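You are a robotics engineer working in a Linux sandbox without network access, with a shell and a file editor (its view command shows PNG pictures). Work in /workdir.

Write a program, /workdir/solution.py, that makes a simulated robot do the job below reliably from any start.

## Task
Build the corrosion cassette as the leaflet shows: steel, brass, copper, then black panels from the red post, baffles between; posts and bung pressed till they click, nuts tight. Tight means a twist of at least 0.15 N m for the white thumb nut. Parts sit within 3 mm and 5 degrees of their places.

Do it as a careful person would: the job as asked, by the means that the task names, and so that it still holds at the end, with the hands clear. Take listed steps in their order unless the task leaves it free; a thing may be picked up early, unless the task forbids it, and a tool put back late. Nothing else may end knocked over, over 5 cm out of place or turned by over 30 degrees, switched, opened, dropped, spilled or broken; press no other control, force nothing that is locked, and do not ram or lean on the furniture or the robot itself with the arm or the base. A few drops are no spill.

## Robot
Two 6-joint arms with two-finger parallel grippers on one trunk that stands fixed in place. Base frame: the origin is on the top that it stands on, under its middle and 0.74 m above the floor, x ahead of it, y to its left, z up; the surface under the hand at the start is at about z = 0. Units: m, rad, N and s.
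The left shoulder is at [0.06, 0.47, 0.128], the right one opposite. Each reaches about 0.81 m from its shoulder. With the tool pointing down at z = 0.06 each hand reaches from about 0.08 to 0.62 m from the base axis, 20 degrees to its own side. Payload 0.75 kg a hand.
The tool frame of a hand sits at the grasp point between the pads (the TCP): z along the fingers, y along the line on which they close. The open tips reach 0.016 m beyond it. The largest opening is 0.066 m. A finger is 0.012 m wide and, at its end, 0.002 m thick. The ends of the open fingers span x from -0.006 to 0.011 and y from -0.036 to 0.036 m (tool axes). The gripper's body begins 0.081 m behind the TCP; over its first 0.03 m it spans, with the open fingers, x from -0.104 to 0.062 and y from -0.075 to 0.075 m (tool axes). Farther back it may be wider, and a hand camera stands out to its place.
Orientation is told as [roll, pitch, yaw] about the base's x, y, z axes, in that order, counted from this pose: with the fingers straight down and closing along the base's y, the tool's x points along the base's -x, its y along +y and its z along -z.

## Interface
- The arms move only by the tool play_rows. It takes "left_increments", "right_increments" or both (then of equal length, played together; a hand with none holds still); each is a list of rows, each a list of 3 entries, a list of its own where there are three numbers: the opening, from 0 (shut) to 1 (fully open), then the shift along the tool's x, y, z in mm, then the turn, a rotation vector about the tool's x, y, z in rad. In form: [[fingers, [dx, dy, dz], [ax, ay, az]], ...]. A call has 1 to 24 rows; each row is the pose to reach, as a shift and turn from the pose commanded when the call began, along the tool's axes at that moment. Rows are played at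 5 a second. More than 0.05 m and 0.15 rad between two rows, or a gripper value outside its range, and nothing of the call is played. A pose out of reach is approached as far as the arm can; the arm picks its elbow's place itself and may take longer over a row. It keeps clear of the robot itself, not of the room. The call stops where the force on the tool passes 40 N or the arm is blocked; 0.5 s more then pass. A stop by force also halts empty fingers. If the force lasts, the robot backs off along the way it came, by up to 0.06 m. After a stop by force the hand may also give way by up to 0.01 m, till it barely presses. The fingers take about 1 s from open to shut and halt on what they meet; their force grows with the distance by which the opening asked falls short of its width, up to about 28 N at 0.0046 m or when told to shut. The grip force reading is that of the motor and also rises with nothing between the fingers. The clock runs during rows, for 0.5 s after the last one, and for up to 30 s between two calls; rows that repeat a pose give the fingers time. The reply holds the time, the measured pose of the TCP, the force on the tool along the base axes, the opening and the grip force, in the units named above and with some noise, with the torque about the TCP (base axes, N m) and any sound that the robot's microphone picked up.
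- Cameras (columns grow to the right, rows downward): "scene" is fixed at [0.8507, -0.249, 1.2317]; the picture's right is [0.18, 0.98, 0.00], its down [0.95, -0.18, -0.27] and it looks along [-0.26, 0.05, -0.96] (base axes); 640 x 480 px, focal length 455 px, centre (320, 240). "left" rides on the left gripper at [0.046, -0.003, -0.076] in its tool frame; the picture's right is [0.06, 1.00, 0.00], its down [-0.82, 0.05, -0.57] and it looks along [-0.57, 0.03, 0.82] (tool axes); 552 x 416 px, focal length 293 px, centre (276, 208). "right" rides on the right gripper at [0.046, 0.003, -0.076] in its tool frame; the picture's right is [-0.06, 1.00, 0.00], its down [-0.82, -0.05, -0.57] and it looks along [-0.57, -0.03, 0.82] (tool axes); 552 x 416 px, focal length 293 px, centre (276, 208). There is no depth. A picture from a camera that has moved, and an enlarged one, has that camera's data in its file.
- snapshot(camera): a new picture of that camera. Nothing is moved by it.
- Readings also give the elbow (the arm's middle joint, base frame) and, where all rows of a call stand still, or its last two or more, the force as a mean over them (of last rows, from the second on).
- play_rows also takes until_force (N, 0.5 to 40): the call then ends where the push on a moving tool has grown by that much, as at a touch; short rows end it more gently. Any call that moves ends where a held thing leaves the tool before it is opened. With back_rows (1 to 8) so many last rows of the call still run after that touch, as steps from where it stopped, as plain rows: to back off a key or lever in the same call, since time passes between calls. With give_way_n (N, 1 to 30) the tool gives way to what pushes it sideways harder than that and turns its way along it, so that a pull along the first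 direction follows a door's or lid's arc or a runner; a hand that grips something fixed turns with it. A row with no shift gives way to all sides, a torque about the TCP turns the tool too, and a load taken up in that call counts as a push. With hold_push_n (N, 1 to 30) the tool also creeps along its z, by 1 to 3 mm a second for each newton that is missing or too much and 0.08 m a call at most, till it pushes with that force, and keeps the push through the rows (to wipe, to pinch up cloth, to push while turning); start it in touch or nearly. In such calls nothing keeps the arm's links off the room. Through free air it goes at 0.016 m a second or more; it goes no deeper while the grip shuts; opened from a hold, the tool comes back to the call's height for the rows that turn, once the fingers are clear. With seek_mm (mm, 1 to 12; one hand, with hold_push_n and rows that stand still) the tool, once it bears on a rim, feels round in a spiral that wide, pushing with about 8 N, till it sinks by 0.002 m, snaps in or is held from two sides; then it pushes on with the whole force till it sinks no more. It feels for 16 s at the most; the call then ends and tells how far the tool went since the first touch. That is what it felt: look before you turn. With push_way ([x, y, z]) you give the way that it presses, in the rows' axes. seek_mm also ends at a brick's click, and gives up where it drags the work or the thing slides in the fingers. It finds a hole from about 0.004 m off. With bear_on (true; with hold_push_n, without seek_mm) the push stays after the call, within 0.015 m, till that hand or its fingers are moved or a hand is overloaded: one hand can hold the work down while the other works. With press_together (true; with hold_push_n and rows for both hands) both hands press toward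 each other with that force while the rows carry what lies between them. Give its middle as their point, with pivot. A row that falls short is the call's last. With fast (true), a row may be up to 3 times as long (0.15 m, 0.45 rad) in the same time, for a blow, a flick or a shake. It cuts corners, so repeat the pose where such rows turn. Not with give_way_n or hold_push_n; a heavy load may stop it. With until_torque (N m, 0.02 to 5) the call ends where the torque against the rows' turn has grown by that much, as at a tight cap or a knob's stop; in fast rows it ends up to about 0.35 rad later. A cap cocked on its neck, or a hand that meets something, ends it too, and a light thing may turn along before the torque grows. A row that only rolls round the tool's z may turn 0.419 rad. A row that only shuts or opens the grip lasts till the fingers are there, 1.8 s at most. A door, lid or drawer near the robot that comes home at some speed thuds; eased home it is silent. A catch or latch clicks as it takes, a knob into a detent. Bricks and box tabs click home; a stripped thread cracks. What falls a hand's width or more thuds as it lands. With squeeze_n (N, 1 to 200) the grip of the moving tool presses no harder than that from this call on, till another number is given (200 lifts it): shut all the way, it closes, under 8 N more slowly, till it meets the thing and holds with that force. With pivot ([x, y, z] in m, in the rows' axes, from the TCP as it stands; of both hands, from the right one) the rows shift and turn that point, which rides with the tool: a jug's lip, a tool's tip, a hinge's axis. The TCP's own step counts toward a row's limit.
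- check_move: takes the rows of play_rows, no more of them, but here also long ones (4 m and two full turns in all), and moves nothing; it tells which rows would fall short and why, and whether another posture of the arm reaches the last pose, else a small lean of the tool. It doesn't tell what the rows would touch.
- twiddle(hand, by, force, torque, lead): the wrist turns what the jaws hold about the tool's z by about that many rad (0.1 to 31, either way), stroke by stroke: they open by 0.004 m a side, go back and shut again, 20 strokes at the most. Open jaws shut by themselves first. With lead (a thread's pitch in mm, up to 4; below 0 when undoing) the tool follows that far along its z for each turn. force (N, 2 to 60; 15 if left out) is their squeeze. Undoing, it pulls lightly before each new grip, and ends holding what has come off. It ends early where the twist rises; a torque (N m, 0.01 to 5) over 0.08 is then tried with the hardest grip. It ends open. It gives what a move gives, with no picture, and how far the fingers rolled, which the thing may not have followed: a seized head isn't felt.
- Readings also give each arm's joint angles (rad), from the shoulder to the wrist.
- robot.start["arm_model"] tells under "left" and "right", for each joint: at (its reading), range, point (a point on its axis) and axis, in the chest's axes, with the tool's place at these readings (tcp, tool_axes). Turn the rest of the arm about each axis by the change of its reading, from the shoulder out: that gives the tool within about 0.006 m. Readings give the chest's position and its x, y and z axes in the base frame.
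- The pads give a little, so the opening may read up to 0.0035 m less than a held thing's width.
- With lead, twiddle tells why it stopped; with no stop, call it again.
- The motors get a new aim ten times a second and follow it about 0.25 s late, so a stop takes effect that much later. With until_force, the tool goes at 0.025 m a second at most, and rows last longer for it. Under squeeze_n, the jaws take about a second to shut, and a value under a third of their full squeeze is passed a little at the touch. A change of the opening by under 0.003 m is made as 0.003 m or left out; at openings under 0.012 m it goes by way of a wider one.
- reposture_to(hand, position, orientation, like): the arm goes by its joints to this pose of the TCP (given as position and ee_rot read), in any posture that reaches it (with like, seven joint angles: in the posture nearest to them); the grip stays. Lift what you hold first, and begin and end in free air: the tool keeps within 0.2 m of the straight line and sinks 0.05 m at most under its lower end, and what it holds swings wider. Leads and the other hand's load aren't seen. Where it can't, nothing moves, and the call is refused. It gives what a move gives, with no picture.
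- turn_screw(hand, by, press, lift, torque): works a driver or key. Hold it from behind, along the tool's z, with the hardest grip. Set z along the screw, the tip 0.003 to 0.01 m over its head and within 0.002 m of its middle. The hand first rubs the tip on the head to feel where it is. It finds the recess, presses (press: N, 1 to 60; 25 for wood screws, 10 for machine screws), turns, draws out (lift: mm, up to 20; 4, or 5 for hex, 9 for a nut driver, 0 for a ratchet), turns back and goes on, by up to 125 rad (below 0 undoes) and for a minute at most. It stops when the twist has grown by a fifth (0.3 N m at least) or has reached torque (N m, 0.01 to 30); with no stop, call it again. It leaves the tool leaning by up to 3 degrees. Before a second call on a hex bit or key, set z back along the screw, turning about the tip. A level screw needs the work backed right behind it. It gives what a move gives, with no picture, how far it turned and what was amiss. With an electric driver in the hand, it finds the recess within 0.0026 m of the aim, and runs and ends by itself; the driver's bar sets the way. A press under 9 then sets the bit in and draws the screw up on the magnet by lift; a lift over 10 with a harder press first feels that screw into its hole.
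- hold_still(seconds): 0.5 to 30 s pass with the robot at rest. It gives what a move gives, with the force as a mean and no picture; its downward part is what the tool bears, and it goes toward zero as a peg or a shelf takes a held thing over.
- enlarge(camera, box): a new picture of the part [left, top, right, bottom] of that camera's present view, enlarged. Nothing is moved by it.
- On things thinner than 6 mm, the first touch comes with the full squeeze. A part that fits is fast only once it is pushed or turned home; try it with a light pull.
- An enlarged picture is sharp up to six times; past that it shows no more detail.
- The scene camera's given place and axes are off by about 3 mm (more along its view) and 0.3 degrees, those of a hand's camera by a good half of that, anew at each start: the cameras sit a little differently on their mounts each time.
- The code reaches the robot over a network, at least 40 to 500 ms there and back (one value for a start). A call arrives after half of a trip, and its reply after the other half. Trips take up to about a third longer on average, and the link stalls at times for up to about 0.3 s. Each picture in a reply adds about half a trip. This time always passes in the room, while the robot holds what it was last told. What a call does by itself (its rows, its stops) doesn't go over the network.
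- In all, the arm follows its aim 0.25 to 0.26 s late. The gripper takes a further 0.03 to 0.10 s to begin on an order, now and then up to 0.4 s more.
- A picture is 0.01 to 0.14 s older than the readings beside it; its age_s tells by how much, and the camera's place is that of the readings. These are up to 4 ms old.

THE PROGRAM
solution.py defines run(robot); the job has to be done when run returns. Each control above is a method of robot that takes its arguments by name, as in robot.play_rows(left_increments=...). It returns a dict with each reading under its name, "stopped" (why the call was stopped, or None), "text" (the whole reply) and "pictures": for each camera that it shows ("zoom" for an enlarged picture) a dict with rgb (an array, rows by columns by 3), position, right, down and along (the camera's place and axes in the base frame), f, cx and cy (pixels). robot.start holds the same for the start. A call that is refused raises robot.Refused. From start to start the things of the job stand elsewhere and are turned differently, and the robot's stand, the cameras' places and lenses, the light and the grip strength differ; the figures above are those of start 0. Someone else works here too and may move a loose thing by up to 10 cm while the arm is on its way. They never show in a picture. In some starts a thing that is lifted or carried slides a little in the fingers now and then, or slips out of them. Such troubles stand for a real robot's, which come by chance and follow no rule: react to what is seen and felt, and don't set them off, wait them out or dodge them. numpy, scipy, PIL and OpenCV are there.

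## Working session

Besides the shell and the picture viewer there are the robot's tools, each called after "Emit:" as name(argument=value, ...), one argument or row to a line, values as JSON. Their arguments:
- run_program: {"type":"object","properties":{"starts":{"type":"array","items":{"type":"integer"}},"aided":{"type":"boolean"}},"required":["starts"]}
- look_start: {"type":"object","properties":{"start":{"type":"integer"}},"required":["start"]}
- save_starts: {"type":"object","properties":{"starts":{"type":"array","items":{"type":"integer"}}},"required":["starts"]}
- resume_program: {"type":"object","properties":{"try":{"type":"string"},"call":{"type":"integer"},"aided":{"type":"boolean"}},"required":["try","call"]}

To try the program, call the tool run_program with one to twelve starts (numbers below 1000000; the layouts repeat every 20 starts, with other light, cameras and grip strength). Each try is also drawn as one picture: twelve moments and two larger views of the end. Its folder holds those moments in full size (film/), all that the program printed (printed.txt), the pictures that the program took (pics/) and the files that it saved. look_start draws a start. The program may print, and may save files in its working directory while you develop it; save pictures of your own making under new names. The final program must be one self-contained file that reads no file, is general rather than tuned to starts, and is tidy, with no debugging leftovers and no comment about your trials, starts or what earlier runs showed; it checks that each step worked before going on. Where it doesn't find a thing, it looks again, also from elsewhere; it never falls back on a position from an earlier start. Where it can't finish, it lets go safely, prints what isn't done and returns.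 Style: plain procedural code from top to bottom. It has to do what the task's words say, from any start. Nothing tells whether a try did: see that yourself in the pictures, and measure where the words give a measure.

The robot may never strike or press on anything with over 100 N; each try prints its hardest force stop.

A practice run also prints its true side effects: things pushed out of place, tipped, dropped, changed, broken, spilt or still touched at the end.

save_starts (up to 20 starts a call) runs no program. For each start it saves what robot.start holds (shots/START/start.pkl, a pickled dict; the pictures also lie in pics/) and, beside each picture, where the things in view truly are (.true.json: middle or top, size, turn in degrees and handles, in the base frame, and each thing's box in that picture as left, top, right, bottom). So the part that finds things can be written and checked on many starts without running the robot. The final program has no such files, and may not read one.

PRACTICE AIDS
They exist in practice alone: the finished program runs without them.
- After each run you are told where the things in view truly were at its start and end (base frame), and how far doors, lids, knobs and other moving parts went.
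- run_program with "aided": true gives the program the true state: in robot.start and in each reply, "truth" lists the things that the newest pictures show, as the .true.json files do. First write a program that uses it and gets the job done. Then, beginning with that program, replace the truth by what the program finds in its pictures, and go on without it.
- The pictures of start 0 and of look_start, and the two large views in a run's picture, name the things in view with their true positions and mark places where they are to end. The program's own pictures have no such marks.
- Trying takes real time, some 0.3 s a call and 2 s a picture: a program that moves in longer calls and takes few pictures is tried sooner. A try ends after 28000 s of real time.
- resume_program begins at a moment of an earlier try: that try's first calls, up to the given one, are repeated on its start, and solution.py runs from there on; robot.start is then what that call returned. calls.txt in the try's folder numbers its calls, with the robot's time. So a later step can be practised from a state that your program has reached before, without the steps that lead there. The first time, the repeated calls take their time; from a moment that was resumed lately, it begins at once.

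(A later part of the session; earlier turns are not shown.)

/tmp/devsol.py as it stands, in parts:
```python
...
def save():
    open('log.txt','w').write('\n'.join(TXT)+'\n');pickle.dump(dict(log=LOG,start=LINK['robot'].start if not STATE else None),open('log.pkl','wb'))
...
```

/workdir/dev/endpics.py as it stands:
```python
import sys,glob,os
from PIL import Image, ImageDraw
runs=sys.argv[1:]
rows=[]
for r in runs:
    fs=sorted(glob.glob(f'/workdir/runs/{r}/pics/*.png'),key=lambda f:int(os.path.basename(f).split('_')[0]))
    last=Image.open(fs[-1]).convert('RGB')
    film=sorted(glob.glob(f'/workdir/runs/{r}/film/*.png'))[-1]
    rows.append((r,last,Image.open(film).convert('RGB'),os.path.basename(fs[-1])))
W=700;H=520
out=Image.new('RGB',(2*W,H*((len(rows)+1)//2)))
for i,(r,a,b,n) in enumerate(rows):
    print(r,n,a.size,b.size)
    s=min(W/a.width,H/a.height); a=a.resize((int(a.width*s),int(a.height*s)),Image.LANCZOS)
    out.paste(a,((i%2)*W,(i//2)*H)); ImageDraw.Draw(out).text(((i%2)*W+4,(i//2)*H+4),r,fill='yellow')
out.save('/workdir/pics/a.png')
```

View /workdir/pics/a.png

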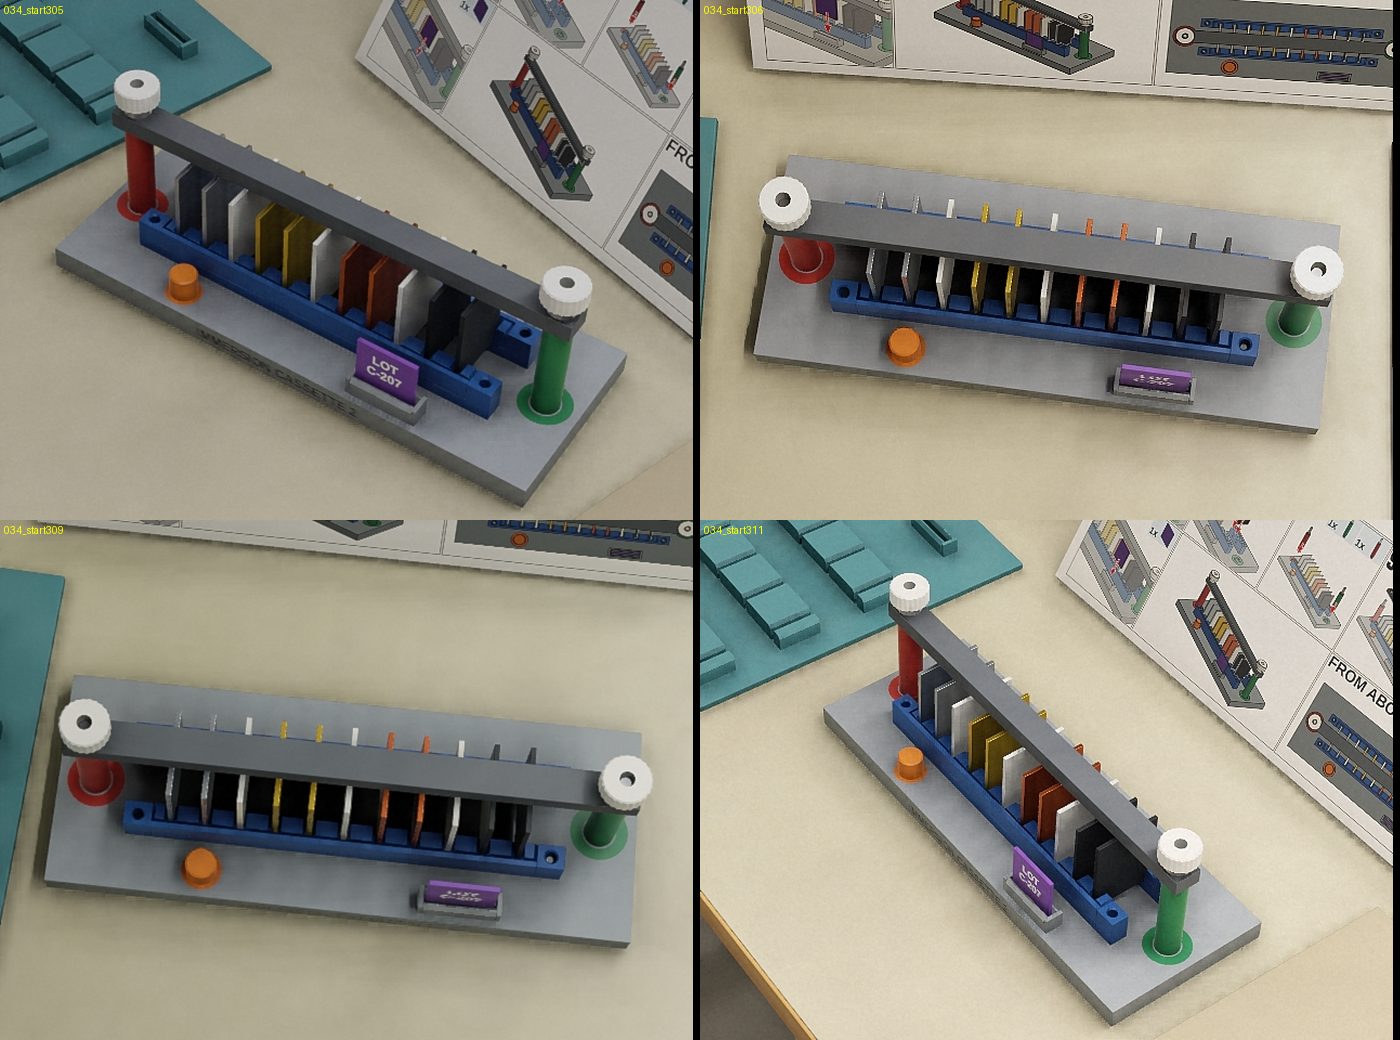

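```bash
cd /workdir; grep -n "click\|snap\b\|TIGHT\|twist" solution.py | head -60; sed -n '/^def run/,$p' solution.py
```

```text
611:    LINK["clicks"] += any(sound in str(reply.get("heard")) for sound in ("snap", "click"))
622:    LINK.update({"robot": robot, "first pictures": start["pictures"], "clicks": 0})
818:    A push fit is pressed with each force of pushes in turn till it clicks."""
830:                depth=depth * MM, crown=shift(*crown), drop=drop * MM, steady=steady, pushes=pushes, clicks=bool(pushes),
2151:    """Push a part straight down, harder and harder, till it clicks. If it leans, its top is drawn upright."""
2152:    aim, start, clicks = where(hand), where(hand)[:3, 3], LINK["clicks"]
2155:        if NODES[name]["kind"]["clicks"] and (held or force == forces[0]):
2160:        if stopped or LINK["clicks"] > clicks or np.linalg.norm(where(hand)[:3, 3] - start) > 12 * MM:
2174:    hand, kind, clicks = node["parent"], node["kind"], LINK["clicks"]
2175:    entered = max(kind["drop"] + 2 * MM, kind["depth"] - (2.5 if kind["clicks"] or kind is KINDS["nut"] else 4) * MM)
2192:    if kind["clicks"]:
2193:        if LINK["clicks"] == clicks and (np.linalg.norm(off[:2]) < 2 * MM or off[2] < kind["depth"] - 2 * MM):
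2202:    node["clicked"] = LINK["clicks"] > clicks
2203:    if node["clicked"] or off[2] < entered:
2231:    fall = offset_of(name, goal)[0][2] * (node["clicked"] or not kind["clicks"])
2264:    clicks, high = LINK["clicks"], 0 if kind["clicks"] else offset_of(name, NODES[name]["place"])[0][2]
2267:    NODES[name]["clicked"] |= LINK["clicks"] > clicks
2281:        if kind["clicks"] and node["clicked"]:
2284:        elif np.linalg.norm(off[:2]) > 4 * MM or turned > 8 + 8 * kind["clicks"] or off[2] > kind["depth"] - 2.5 * MM:
2286:        elif low and (last or not kind["clicks"]):
2289:            push_home(name, (4, 8) if not kind["clicks"] else range(12, 25 if node["clicked"] else 37, 4))
2321:BINDS, TIGHT = 0.15, 0.22
2360:def twist_taken(hand, name, grip, first, squeeze):
2361:    """The twist that a nut takes in a few small turns, less what the same turns read with open fingers."""
2370:            if not opening and readings[1][-1] - np.median(readings[0]) > TIGHT + 0.06:
2377:    """Turn a nut down its stud, stroke by stroke, till it takes the twist that is asked for.
2387:    resisted, tests, turned, twists = offset_of(name, seat)[0][2] < 2.5 * MM, 0, 0, []
2396:            if twist_taken(hand, name, grip, first, min(24 + 2 * tests, 30)) > TIGHT:
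2404:        stopped = sweep(hand, name, grip, start, end, sink, free=False, until_torque=BINDS if start == first else 2 * TIGHT)
2405:        twists.append(LINK["reply"][hand + "_wrist_torque"][2])
2406:        resisted = start == first and (bool(stopped) or twists[-1] > np.median(twists) + BINDS)
def run(robot):
    begin(robot)
    left, mishaps, reason = steps(), 0, None
    failures = (Trouble, robot.Refused, ValueError, LookupError, cv2.error)
    try:
        take_stock()
    except failures as trouble:
        reason, mishaps = trouble, MOST_MISHAPS
    began = clock()
    while left and mishaps < MOST_MISHAPS and clock() < began + PATIENCE:
        try:
            if mishaps:
                take_stock_again()
            do_step(*left[0])
            left, mishaps, began = left[1:], 0, clock()
        except failures as trouble:
            reason, mishaps = trouble, mishaps + 1
            for name in parts_left(*left[0][:2]):
                NODES[name]["misses"] = 0.7 * mishaps
    try:
        let_go_safely()
    except failures as trouble:
        print(f"The arms are not back at rest, as {trouble}.")
    if left:
        print(f"Stopped, as {reason}. Not done:", ", ".join(f"{colour} {kind}" for colour, kind, _ in left))
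    else:
        amiss = parts_amiss()
        print("Not seen in place at the end: " + ", ".join(amiss) if amiss else "The cassette is built.")
```

```bash
cd /workdir; sed -n 2255,2300p solution.py; sed -n 2358,2425p solution.py
```

```text
    map_room()
    ARM[hand]["opening"] = FULL_OPENING / 2
    travel(hand, joints_to(hand, where(name) @ poke @ STANDOFF))
    watch(name, NODES[name]["place"], [hand])
    slant = where(name)[:3, 2] * [1, 1, 0] * (kind is KINDS["bung"])
    touch = moved(where(name) @ poke, -unit(slant) * min(4 * MM, 0.08 * np.linalg.norm(slant)))
    ARM[hand]["opening"] = 2.5 * neck
    settle(hand, moved(touch, 6 * MM * Z))
    set_fingers(hand, 0)
    clicks, high = LINK["clicks"], 0 if kind["clicks"] else offset_of(name, NODES[name]["place"])[0][2]
    play(hand, line_to(hand, moved(touch, -max(high, 1.5 * MM) * Z), 2.5 * MM), free=False)
    bear_down(hand, name, forces)
    NODES[name]["clicked"] |= LINK["clicks"] > clicks
    loosen(name, doubt(np.array([1, 1, 4]), 4))
    set_fingers(hand, 2.5 * neck)
    back_off(hand)
    set_fingers(hand, FULL_OPENING / 2)
    watch(name, NODES[name]["place"], [hand])


def is_seated(name):
    """Whether a part that was put in its place sits there as it should; if it only stands high or leans, it is pushed home."""
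    node, kind = NODES[name], NODES[name]["kind"]
    for last in (False, False, False, True):
        off, turned = offset_of(name, node["place"])
        low = off[2] < (3 if kind is KINDS["nut"] else 1.8) * MM
        if kind["clicks"] and node["clicked"]:
            if last or low and angle(where(name)[:3, 2], Z) < 3:
                return True
        elif np.linalg.norm(off[:2]) > 4 * MM or turned > 8 + 8 * kind["clicks"] or off[2] > kind["depth"] - 2.5 * MM:
            return False
        elif low and (last or not kind["clicks"]):
            return True
        if not last:
            push_home(name, (4, 8) if not kind["clicks"] else range(12, 25 if node["clicked"] else 37, 4))
    return False


def bring(names, goal):
    """Bring one of these parts to a place on the base, and tell which."""
    for _ in range(14):
        names = [name for name in names if NODES[name]["parent"] in HANDS or "place" in NODES[name]] or names
        if "place" in NODES[names[0]]:
            if is_seated(names[0]):
                return names[0]
            del NODES[names[0]]["place"]


def twist_taken(hand, name, grip, first, squeeze):
    """The twist that a nut takes in a few small turns, less what the same turns read with open fingers."""
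    readings = []
    for opening in (NUT_GAPE, 0):
        settle(hand, round_nut(name, grip, first), tries=3)
        set_fingers(hand, opening, squeeze)
        readings.append([])
        for done in range(0, 20, 4):
            sweep(hand, name, grip, first - done, first - done - 4, free=False)
            readings[-1].append(LINK["reply"][hand + "_wrist_torque"][2])
            if not opening and readings[1][-1] - np.median(readings[0]) > TIGHT + 0.06:
                break
    release_nut(hand, name)
    return max(readings[1]) - np.median(readings[0])


def screw_down(name, seat):
    """Turn a nut down its stud, stroke by stroke, till it takes the twist that is asked for.

    If it binds while it still stands high, it is cocked, and a stroke back frees it."""
    set_node(name, moved(seat, offset_of(name, seat)[0][2] * Z), doubt([0.3, 0.3, 1.5], 0.5), "base")
    map_room([name])
    hand, grip, first, last = best_stroke(where("base") @ moved(seat, 2 * MM * Z))
    map_room()
    rest(OTHER[hand])
    ARM[hand]["opening"] = NUT_GAPE
    travel(hand, joints_to(hand, round_nut(name, grip, first) @ STANDOFF))
    resisted, tests, turned, twists = offset_of(name, seat)[0][2] < 2.5 * MM, 0, 0, []
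    while turned < 2.2 * THREAD / PITCH * 360 and tests < 10:
        after_contact("base")
        loosen(name, doubt([0.05, 0.05, 0.4], 0.1))
        if look(hand, ["base", "keeper", name], apply(where(name), patch((-45, 45), (-45, 45), (0, 21))))[-1] is False:
            raise Trouble(f"the {name} is not on its stud")
        height = offset_of(name, seat)[0][2]
        start, end = (last, first) if resisted and height > 4 * MM else (first, last)
        if start == first and (resisted or height < -1 * MM):
            if twist_taken(hand, name, grip, first, min(24 + 2 * tests, 30)) > TIGHT:
                return back_off(hand)
            tests += resisted
        if start == last:
            sweep(hand, name, grip, first, last)
        settle(hand, round_nut(name, grip, start), 0.9 * MM, 4)
        set_fingers(hand, 0, 24)
        sink = PITCH * (start - end) / 360 + 0.5 * MM * (height > 5 * MM)
        stopped = sweep(hand, name, grip, start, end, sink, free=False, until_torque=BINDS if start == first else 2 * TIGHT)
        twists.append(LINK["reply"][hand + "_wrist_torque"][2])
        resisted = start == first and (bool(stopped) or twists[-1] > np.median(twists) + BINDS)
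        release_nut(hand, name)
        reached = first + 20 - (20 - heading((inv(round_nut(name, np.eye(4), first)) @ where(hand) @ inv(grip))[:3, 0])) % 360
        NODES[name]["T"] = moved(NODES[name]["T"], -min(max(height, 0), PITCH * (start - reached) / 360) * Z)
        turned += max(start - reached, 30)
        sweep(hand, name, grip, reached, first)
    back_off(hand)
    raise Trouble(f"the {name} does not come tight")


# ---------------------------------------------------------------- the job

MOST_MISHAPS, PATIENCE = 7, 1500


def steps():
    """The leaflet's steps in their order: the colour and kind of each part, and its place on the base."""
    return ([("orange", "bung", shift(-80, -48, 18)), ("blue", "rail", shift(0, -24, 18)),
             ("blue", "rail", shift(0, 24, 18) @ frame(turn(Z, 180)))]
            + [(colour, "panel", shift(x, 0, 26)) for colour, x in zip(PANEL_ORDER, SLOTS)]
```

Emit:
run_program(
  starts=[319,313,301,304],
)

```text
start 319: the program ran to its end; ended at 2767 s after 1257 calls; force stops 0; side effects: none; picture: runs/035_start319/film.png
truly, at the start (base frame, m): cassette base middle [0.499, 0.02, 0.016], turned 90.0 degrees; slotted rail middle [0.643, 0.067, 0.011], turned -86.0 degrees; slotted rail middle [0.515, 0.274, 0.017], turned 180.0 degrees; steel panel middle [0.55, -0.279, 0.036], turned 90.0 degrees; steel panel middle [0.625, -0.321, 0.036], turned 90.0 degrees; white baffle middle [0.475, -0.363, 0.036], turned 90.0 degrees; brass panel middle [0.625, -0.237, 0.036], turned 90.0 degrees; brass panel middle [0.475, -0.321, 0.036], turned 90.0 degrees; white baffle middle [0.55, -0.363, 0.036], turned 90.0 degrees; copper panel middle [0.625, -0.363, 0.036], turned 90.0 degrees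; copper panel middle [0.55, -0.237, 0.036], turned 90.0 degrees; white baffle middle [0.475, -0.279, 0.036], turned 90.0 degrees; anodised panel middle [0.625, -0.279, 0.036], turned 90.0 degrees; anodised panel middle [0.55, -0.321, 0.036], turned 90.0 degrees; keeper bar middle [0.516, 0.32, 0.02], turned 180.0 degrees; purple lot tag middle [0.398, -0.27, 0.027], turned 90.0 degrees
truly, at the end (base frame, m): cassette base middle [0.499, 0.02, 0.016], turned 90.0 degrees; slotted rail middle [0.523, 0.02, 0.029], turned -90.0 degrees; steel panel middle [0.5, -0.06, 0.056], turned 90.0 degrees; steel panel middle [0.5, -0.08, 0.056], turned 90.0 degrees; white baffle middle [0.5, 0.02, 0.056], turned 90.0 degrees; brass panel middle [0.5, -0.02, 0.056], turned 90.0 degrees; brass panel middle [0.5, -0.001, 0.056], turned 90.0 degrees; white baffle middle [0.5, 0.079, 0.056], turned -90.0 degrees; copper panel middle [0.499, 0.06, 0.056], turned -90.0 degrees; copper panel middle [0.499, 0.039, 0.056], turned -90.0 degrees; white baffle middle [0.5, -0.04, 0.056], turned 90.0 degrees; anodised panel middle [0.499, 0.12, 0.056], turned -90.0 degrees; anodised panel middle [0.5, 0.1, 0.056], turned -90.0 degrees; keeper bar middle [0.499, 0.019, 0.093], turned 90.0 degrees; purple lot tag middle [0.552, 0.09, 0.039], turned 91.0 degrees; red post middle [0.499, -0.128, 0.059], turned -179.0 degrees
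The cassette is built.

start 313: the program ran to its end; ended at 2678 s after 1204 calls; force stops 0; side effects: none; picture: runs/035_start313/film.png
truly, at the start (base frame, m): cassette base middle [0.499, 0.026, 0.016], turned 89.0 degrees; slotted rail middle [0.627, 0.122, 0.014], turned -79.0 degrees; slotted rail middle [0.519, 0.277, 0.017], turned -178.0 degrees; steel panel middle [0.539, -0.297, 0.036], turned 91.0 degrees; steel panel middle [0.614, -0.337, 0.036], turned 91.0 degrees; white baffle middle [0.465, -0.382, 0.036], turned 91.0 degrees; brass panel middle [0.613, -0.253, 0.036], turned 91.0 degrees; brass panel middle [0.465, -0.34, 0.036], turned 91.0 degrees; white baffle middle [0.54, -0.381, 0.036], turned 91.0 degrees; copper panel middle [0.615, -0.379, 0.036], turned 91.0 degrees; copper panel middle [0.538, -0.255, 0.036], turned 91.0 degrees; white baffle middle [0.464, -0.298, 0.036], turned 91.0 degrees; anodised panel middle [0.614, -0.295, 0.036], turned 91.0 degrees; anodised panel middle [0.539, -0.339, 0.036], turned 91.0 degrees; keeper bar middle [0.518, 0.323, 0.02], turned -178.0 degrees; purple lot tag middle [0.386, -0.291, 0.027], turned 91.0 degrees
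truly, at the end (base frame, m): cassette base middle [0.536, -0.007, 0.016], turned 94.0 degrees; slotted rail middle [0.561, -0.005, 0.029], turned -86.0 degrees; slotted rail middle [0.513, -0.009, 0.029], turned 94.0 degrees; steel panel middle [0.543, -0.106, 0.056], turned 94.0 degrees; steel panel middle [0.543, -0.086, 0.056], turned 94.0 degrees; white baffle middle [0.537, -0.007, 0.056], turned 94.0 degrees; brass panel middle [0.539, -0.026, 0.056], turned 94.0 degrees; brass panel middle [0.539, -0.047, 0.056], turned 95.0 degrees; white baffle middle [0.534, 0.053, 0.056], turned -87.0 degrees; copper panel middle [0.534, 0.033, 0.056], turned -87.0 degrees; copper panel middle [0.536, 0.013, 0.056], turned 95.0 degrees; white baffle middle [0.54, -0.067, 0.056], turned 94.0 degrees; anodised panel middle [0.53, 0.093, 0.056], turned -86.0 degrees; anodised panel middle [0.532, 0.073, 0.056], turned -86.0 degrees; keeper bar middle [0.537, -0.008, 0.093], turned 93.0 degrees; purple lot tag middle [0.585, 0.066, 0.039], turned 94.0 degrees
The cassette is built.

start 301: the program ran to its end; ended at 2704 s after 1201 calls; force stops 0; side effects: none; picture: runs/035_start301/film.png
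truly, at the start (base frame, m): cassette base middle [0.499, -0.107, 0.016], turned 65.0 degrees; slotted rail middle [0.483, 0.411, 0.011], turned -6.0 degrees; slotted rail middle [0.515, 0.174, 0.017], turned 180.0 degrees; steel panel middle [0.544, -0.392, 0.036], turned 88.0 degrees; steel panel middle [0.617, -0.437, 0.036], turned 88.0 degrees; white baffle middle [0.465, -0.473, 0.036], turned 88.0 degrees; brass panel middle [0.62, -0.353, 0.036], turned 88.0 degrees; brass panel middle [0.467, -0.431, 0.036], turned 88.0 degrees; white baffle middle [0.54, -0.476, 0.036], turned 88.0 degrees; copper panel middle [0.615, -0.479, 0.036], turned 88.0 degrees; copper panel middle [0.545, -0.35, 0.036], turned 88.0 degrees; white baffle middle [0.469, -0.389, 0.036], turned 88.0 degrees; anodised panel middle [0.619, -0.395, 0.036], turned 88.0 degrees; anodised panel middle [0.542, -0.434, 0.036], turned 88.0 degrees; keeper bar middle [0.516, 0.22, 0.02], turned 180.0 degrees; purple lot tag middle [0.392, -0.377, 0.027], turned 88.0 degrees
truly, at the end (base frame, m): cassette base middle [0.491, -0.1, 0.016], turned 69.0 degrees; slotted rail middle [0.513, -0.108, 0.029], turned -111.0 degrees; slotted rail middle [0.469, -0.091, 0.029], turned 69.0 degrees; steel panel middle [0.456, -0.193, 0.056], turned 69.0 degrees; steel panel middle [0.463, -0.174, 0.056], turned 69.0 degrees; white baffle middle [0.469, -0.155, 0.056], turned -111.0 degrees; brass panel middle [0.476, -0.137, 0.056], turned 69.0 degrees; brass panel middle [0.484, -0.118, 0.056], turned 70.0 degrees; white baffle middle [0.514, -0.044, 0.056], turned -111.0 degrees; copper panel middle [0.506, -0.063, 0.056], turned -111.0 degrees; copper panel middle [0.498, -0.081, 0.056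], turned 69.0 degrees; white baffle middle [0.491, -0.1, 0.056], turned -111.0 degrees; anodised panel middle [0.521, -0.026, 0.056], turned -111.0 degrees; anodised panel middle [0.528, -0.007, 0.056], turned -111.0 degrees; keeper bar middle [0.49, -0.101, 0.093], turned 69.0 degrees; purple lot tag middle [0.566, -0.053, 0.039], turned 70.0 degrees
The cassette is built.

start 304: the program ran to its end; ended at 2824 s after 1259 calls; force stops 0; side effects: none; picture: runs/035_start304/film.png
truly, at the start (base frame, m): cassette base middle [0.488, 0.007, 0.016], turned 110.0 degrees; slotted rail middle [0.515, 0.232, 0.017], turned 180.0 degrees; slotted rail middle [0.515, 0.274, 0.017], turned 180.0 degrees; steel panel middle [0.55, -0.279, 0.036], turned 90.0 degrees; steel panel middle [0.625, -0.321, 0.036], turned 90.0 degrees; white baffle middle [0.475, -0.363, 0.036], turned 90.0 degrees; brass panel middle [0.625, -0.237, 0.036], turned 90.0 degrees; brass panel middle [0.475, -0.321, 0.036], turned 90.0 degrees; white baffle middle [0.55, -0.363, 0.036], turned 90.0 degrees; copper panel middle [0.625, -0.363, 0.036], turned 90.0 degrees; copper panel middle [0.55, -0.237, 0.036], turned 90.0 degrees; white baffle middle [0.475, -0.279, 0.036], turned 90.0 degrees; anodised panel middle [0.625, -0.279, 0.036], turned 90.0 degrees; anodised panel middle [0.55, -0.321, 0.036], turned 90.0 degrees; keeper bar middle [0.516, 0.32, 0.02], turned 180.0 degrees; purple lot tag middle [0.398, -0.27, 0.027], turned 90.0 degrees
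truly, at the end (base frame, m): cassette base middle [0.483, 0.01, 0.016], turned 110.0 degrees; slotted rail middle [0.461, 0.002, 0.029], turned 110.0 degrees; slotted rail middle [0.506, 0.019, 0.029], turned -70.0 degrees; steel panel middle [0.512, -0.064, 0.056], turned 111.0 degrees; steel panel middle [0.519, -0.083, 0.056], turned 111.0 degrees; white baffle middle [0.462, 0.067, 0.056], turned 110.0 degrees; brass panel middle [0.491, -0.008, 0.056], turned 110.0 degrees; brass panel middle [0.498, -0.027, 0.056], turned 110.0 degrees; white baffle middle [0.484, 0.01, 0.056], turned 110.0 degrees; copper panel middle [0.469, 0.048, 0.056], turned 111.0 degrees; copper panel middle [0.477, 0.029, 0.056], turned 111.0 degrees; white baffle middle [0.505, -0.046, 0.056], turned 110.0 degrees; anodised panel middle [0.449, 0.104, 0.056], turned -70.0 degrees; anodised panel middle [0.456, 0.086, 0.056], turned -70.0 degrees; keeper bar middle [0.484, 0.01, 0.093], turned 111.0 degrees; purple lot tag middle [0.508, 0.094, 0.039], turned 111.0 degrees
The cassette is built.
```

```bash
cd /workdir; rm -f pics/a.png; python3 dev/endpics.py 035_start319 035_start313 035_start301 035_start304; cp solution.py dev/solution_034.py
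```

```text
035_start319 1326_zoom.png (640, 480) (640, 400)
035_start313 1269_zoom.png (640, 480) (640, 400)
035_start301 1269_zoom.png (640, 480) (640, 400)
035_start304 1326_zoom.png (640, 480) (640, 400)
```

View /workdir/runs/035_start313/film.png

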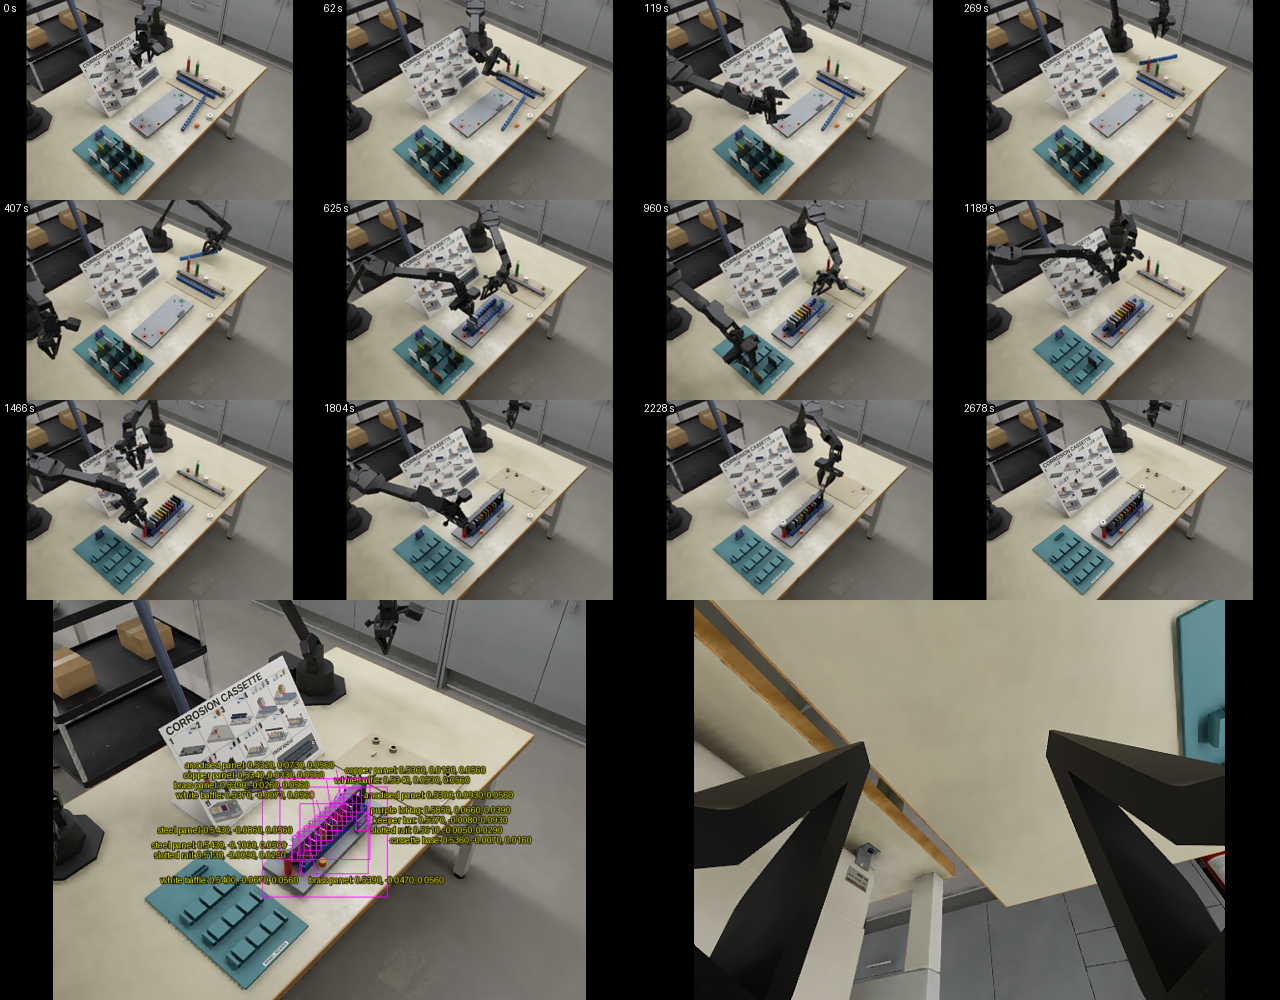

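```bash
cd /workdir; awk '$2>=100 && $2<=275' runs/035_start313/calls.txt | tr '\n' ';' | cut -c1-6000; echo; cat runs/035_start313/pics/0[56]0_*.json | head -40; ls runs/035_start313/pics | grep png | sort -n | head -110 | tr '\n' ' '
```

```text
37 101.9 s play_rows;38 102.3 s snapshot;39 109.6 s play_rows;40 111.5 s play_rows;41 111.8 s snapshot;42 118.6 s play_rows;43 120.0 s play_rows;44 120.3 s snapshot;45 124.1 s play_rows;46 124.5 s snapshot;47 130.0 s play_rows;48 130.3 s snapshot;49 136.7 s play_rows;50 166.0 s play_rows;51 166.3 s enlarge;52 167.4 s snapshot;53 171.9 s play_rows;54 173.6 s play_rows;55 174.8 s play_rows;56 176.1 s play_rows;57 177.3 s play_rows;58 179.3 s play_rows;59 181.6 s play_rows;60 181.9 s snapshot;61 192.7 s play_rows;62 194.2 s play_rows;63 194.5 s snapshot;64 196.8 s play_rows;65 198.4 s play_rows;66 200.0 s play_rows;67 202.1 s play_rows;68 202.4 s snapshot;69 220.1 s play_rows;70 222.9 s play_rows;71 223.3 s enlarge;72 224.4 s enlarge;73 226.6 s play_rows;74 227.8 s play_rows;75 229.4 s play_rows;76 230.7 s play_rows;77 232.5 s play_rows;78 234.7 s play_rows;79 235.2 s enlarge;80 251.0 s play_rows;81 253.6 s play_rows;82 253.9 s enlarge;83 255.8 s play_rows;84 257.5 s play_rows;85 260.0 s play_rows;86 262.0 s play_rows;87 262.3 s enlarge;88 269.0 s play_rows;89 272.1 s play_rows;

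000_left.png 000_right.png 000_scene.png 004_scene.png 005_zoom.png 006_zoom.png 007_zoom.png 008_zoom.png 009_zoom.png 010_zoom.png 011_zoom.png 012_zoom.png 013_zoom.png 015_zoom.png 016_zoom.png 018_zoom.png 019_zoom.png 021_left.png 025_left.png 028_left.png 032_left.png 035_left.png 037_left.png 040_left.png 045_right.png 048_right.png 051_right.png 055_right.png 059_right.png 061_right.png 064_right.png 068_zoom.png 069_left.png 078_left.png 082_left.png 087_left.png 091_zoom.png 092_zoom.png 100_zoom.png 104_zoom.png 109_zoom.png 115_zoom.png 122_scene.png 123_zoom.png 124_zoom.png 125_zoom.png 126_zoom.png 127_zoom.png 128_zoom.png 129_zoom.png 130_zoom.png 134_zoom.png 135_zoom.png 140_zoom.png 144_zoom.png 147_zoom.png 148_zoom.png 151_zoom.png 152_zoom.png 157_zoom.png 158_zoom.png 160_zoom.png 162_zoom.png 165_zoom.png 166_zoom.png 170_zoom.png 171_zoom.png 176_zoom.png 177_zoom.png 183_left.png 189_zoom.png 193_zoom.png 194_left.png 197_zoom.png 198_left.png 205_zoom.png 206_left.png 209_zoom.png 210_left.png 214_zoom.png 215_zoom.png 218_zoom.png 219_zoom.png 227_left.png 231_zoom.png 233_zoom.png 234_left.png 237_zoom.png 238_left.png 241_zoom.png 242_left.png 245_zoom.png 246_left.png 249_zoom.png 250_zoom.png 252_zoom.png 253_zoom.png 259_zoom.png 263_zoom.png 266_zoom.png 267_zoom.png 272_zoom.png 273_zoom.png 277_zoom.png 278_zoom.png 281_zoom.png 282_zoom.png 285_zoom.png 286_zoom.png 292_zoom.png cat: 'runs/035_start313/pics/0[56]0_*.json': No such file or directory
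```

View /workdir/pics/a.png

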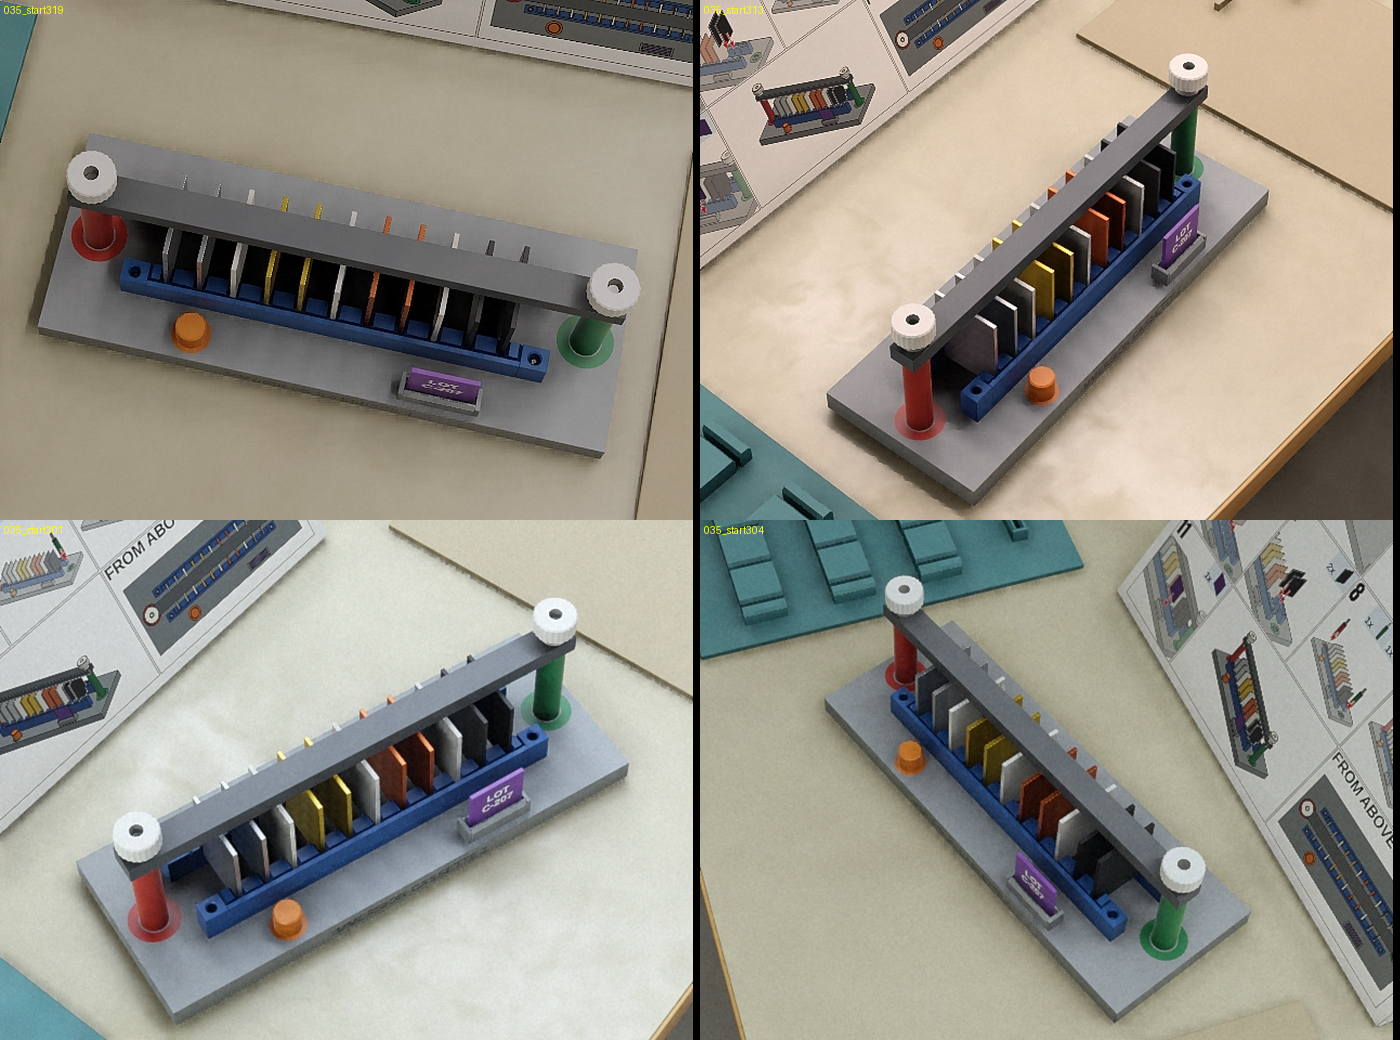

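```bash
cd /workdir; rm -f pics/a.png; python3 - <<'E'
from PIL import Image, ImageDraw
import glob,os
r='runs/035_start313/pics/'
names=['004_scene','059_right','061_right','064_right','068_zoom','069_left','078_left','082_left','087_left','091_zoom','092_zoom','100_zoom','104_zoom','109_zoom','115_zoom','122_scene']
W,H=400,300
out=Image.new('RGB',(4*W,4*H))
for i,n in enumerate(names):
    a=Image.open(r+n+'.png').convert('RGB').resize((W,H),Image.LANCZOS)
    out.paste(a,((i%4)*W,(i//4)*H)); ImageDraw.Draw(out).text(((i%4)*W+4,(i//4)*H+4),n,fill='red')
out.save('pics/a.png')
E
ls runs/035_start319/film; awk '$2>=269 && $2<=330' runs/035_start313/calls.txt | tr '\n' ';'
```

```text
00_0s.png
01_65s.png
02_164s.png
03_264s.png
04_419s.png
05_638s.png
06_972s.png
07_1197s.png
08_1471s.png
09_1815s.png
10_2348s.png
11_2767s.png
88 269.0 s play_rows;89 272.1 s play_rows;90 277.8 s play_rows;91 279.9 s play_rows;92 280.2 s enlarge;93 283.6 s play_rows;94 286.2 s play_rows;95 288.4 s play_rows;96 294.0 s play_rows;97 296.3 s play_rows;98 296.6 s snapshot;99 297.1 s enlarge;100 297.6 s enlarge;101 298.1 s enlarge;102 298.6 s enlarge;103 299.1 s enlarge;104 299.6 s enlarge;105 300.2 s enlarge;106 300.6 s enlarge;107 312.2 s play_rows;108 314.2 s play_rows;109 314.6 s enlarge;110 315.8 s enlarge;111 317.9 s play_rows;112 319.6 s play_rows;113 321.2 s play_rows;114 323.4 s play_rows;115 323.8 s enlarge;
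```

View /workdir/pics/a.png

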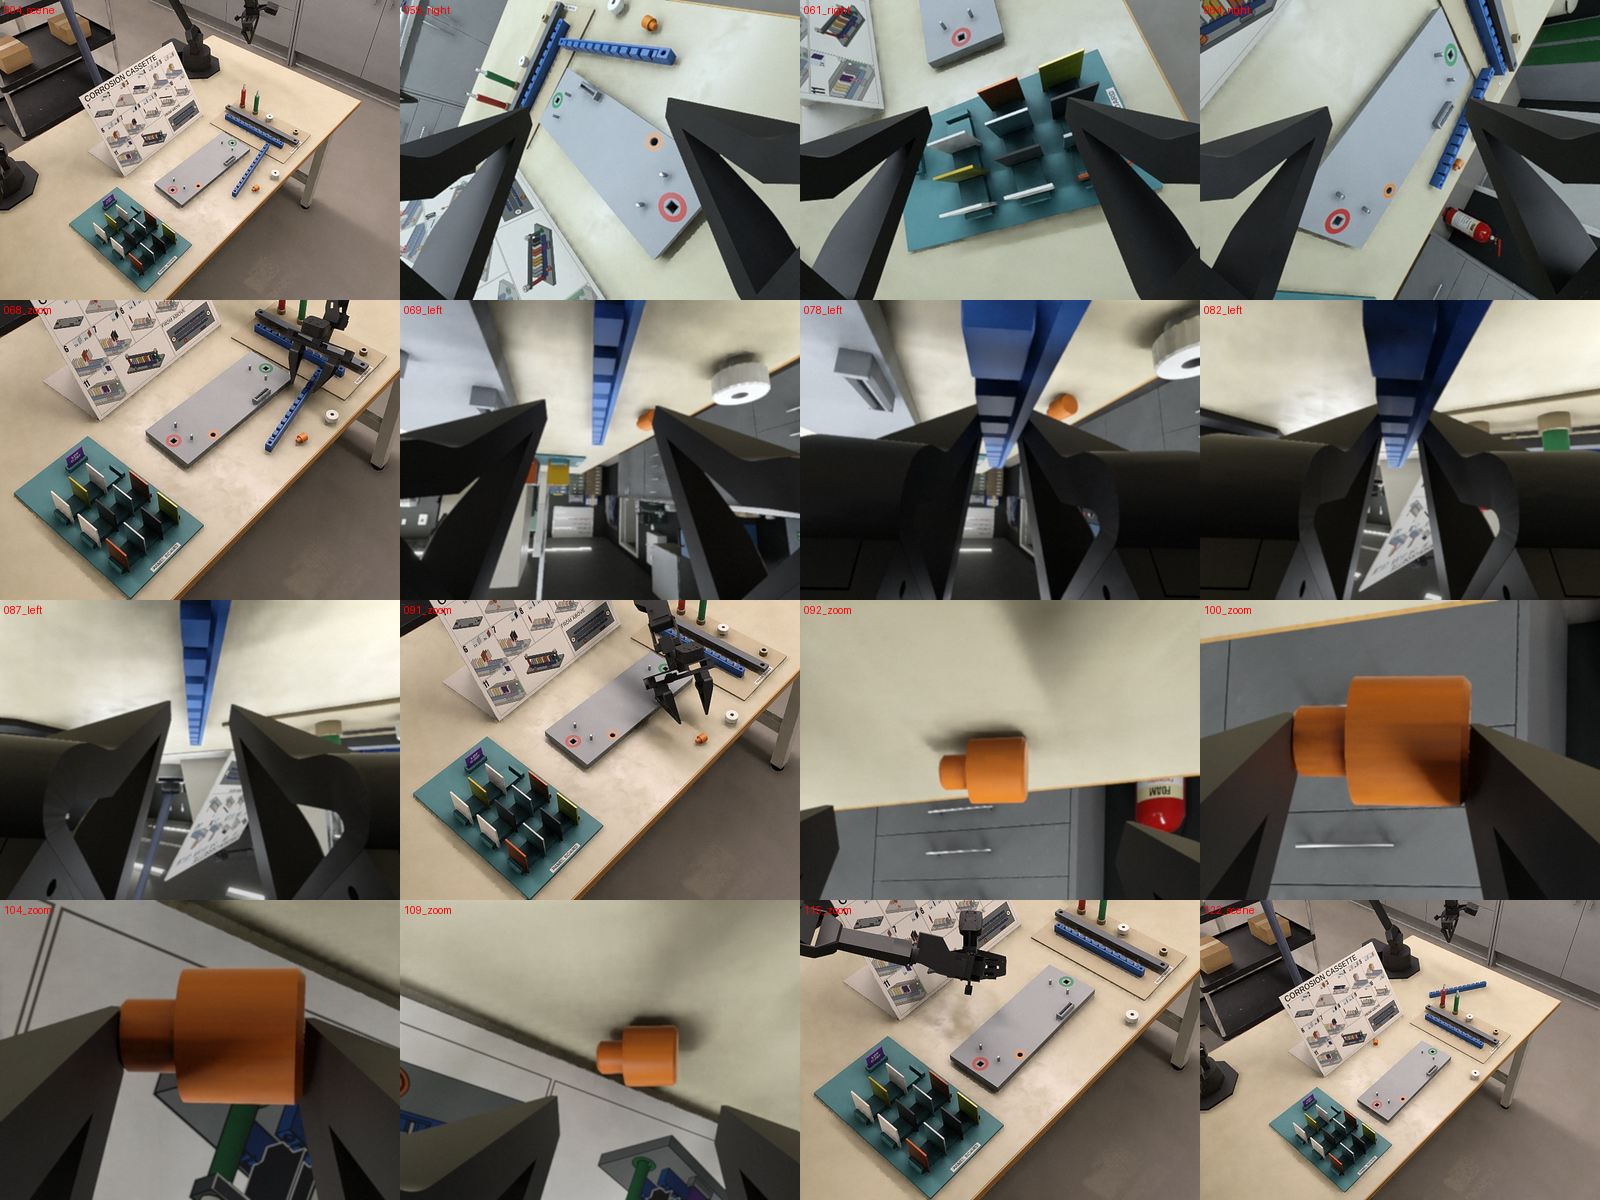

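View /workdir/runs/035_start319/film.png

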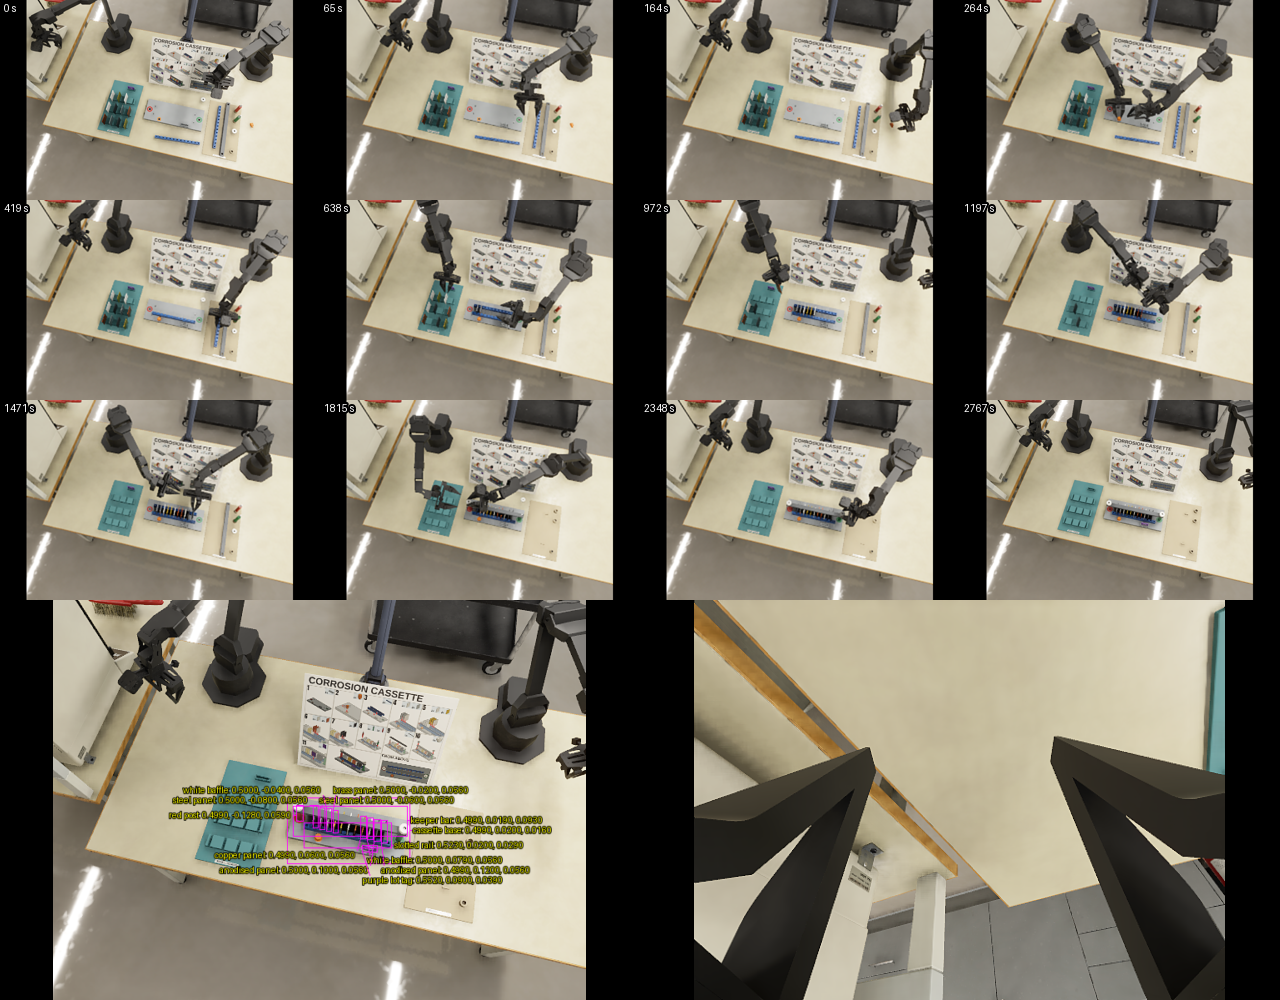

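```bash
cd /workdir; cmp solution.py dev/solution_034.py && cat > solution.py <<'E'
def run(robot):
    s = robot.start
    print({k: s[k] for k in s if k.startswith("left_") and "joint" not in k})
E
```

```text
(no output)
```

Emit:
resume_program(
  try="035_start313",
  call=81,
)

```text
start 313: the program ran to its end; ended at 254 s after 0 calls; force stops 0; side effects: corr bung is still touched; picture: runs/036_start313/film.png
truly, at the start (base frame, m): cassette base middle [0.499, 0.026, 0.016], turned 89.0 degrees; slotted rail middle [0.627, 0.122, 0.014], turned -79.0 degrees; slotted rail middle [0.519, 0.277, 0.017], turned -178.0 degrees; steel panel middle [0.539, -0.297, 0.036], turned 91.0 degrees; steel panel middle [0.614, -0.337, 0.036], turned 91.0 degrees; white baffle middle [0.465, -0.382, 0.036], turned 91.0 degrees; brass panel middle [0.613, -0.253, 0.036], turned 91.0 degrees; brass panel middle [0.465, -0.34, 0.036], turned 91.0 degrees; white baffle middle [0.54, -0.381, 0.036], turned 91.0 degrees; copper panel middle [0.615, -0.379, 0.036], turned 91.0 degrees; copper panel middle [0.538, -0.255, 0.036], turned 91.0 degrees; white baffle middle [0.464, -0.298, 0.036], turned 91.0 degrees; anodised panel middle [0.614, -0.295, 0.036], turned 91.0 degrees; anodised panel middle [0.539, -0.339, 0.036], turned 91.0 degrees; keeper bar middle [0.518, 0.323, 0.02], turned -178.0 degrees; purple lot tag middle [0.386, -0.291, 0.027], turned 91.0 degrees
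truly, at the end (base frame, m): cassette base middle [0.499, 0.026, 0.016], turned 89.0 degrees; slotted rail middle [0.379, 0.5, 0.011], turned -120.0 degrees; slotted rail middle [0.519, 0.277, 0.017], turned -178.0 degrees; steel panel middle [0.539, -0.297, 0.036], turned 91.0 degrees; steel panel middle [0.614, -0.337, 0.036], turned 91.0 degrees; white baffle middle [0.465, -0.382, 0.036], turned 91.0 degrees; brass panel middle [0.613, -0.253, 0.036], turned 91.0 degrees; brass panel middle [0.465, -0.34, 0.036], turned 91.0 degrees; white baffle middle [0.54, -0.381, 0.036], turned 91.0 degrees; copper panel middle [0.615, -0.379, 0.036], turned 91.0 degrees; copper panel middle [0.538, -0.255, 0.036], turned 91.0 degrees; white baffle middle [0.464, -0.298, 0.036], turned 91.0 degrees; anodised panel middle [0.614, -0.295, 0.036], turned 91.0 degrees; anodised panel middle [0.539, -0.339, 0.036], turned 91.0 degrees; keeper bar middle [0.518, 0.323, 0.02], turned -178.0 degrees; purple lot tag middle [0.386, -0.291, 0.027], turned 91.0 degrees
{'left_position': [0.3409, 0.0534, 0.0552], 'left_ee_rot': [-0.044, -0.653, -2.597], 'left_wrist_force': [-2.7, 1.8, 2.5], 'left_wrist_torque': [-0.02, -0.09, 0.01], 'left_width': 0.025, 'left_grasp_force': 32.5, 'left_elbow': [0.2408, 0.302, 0.3091]}
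```

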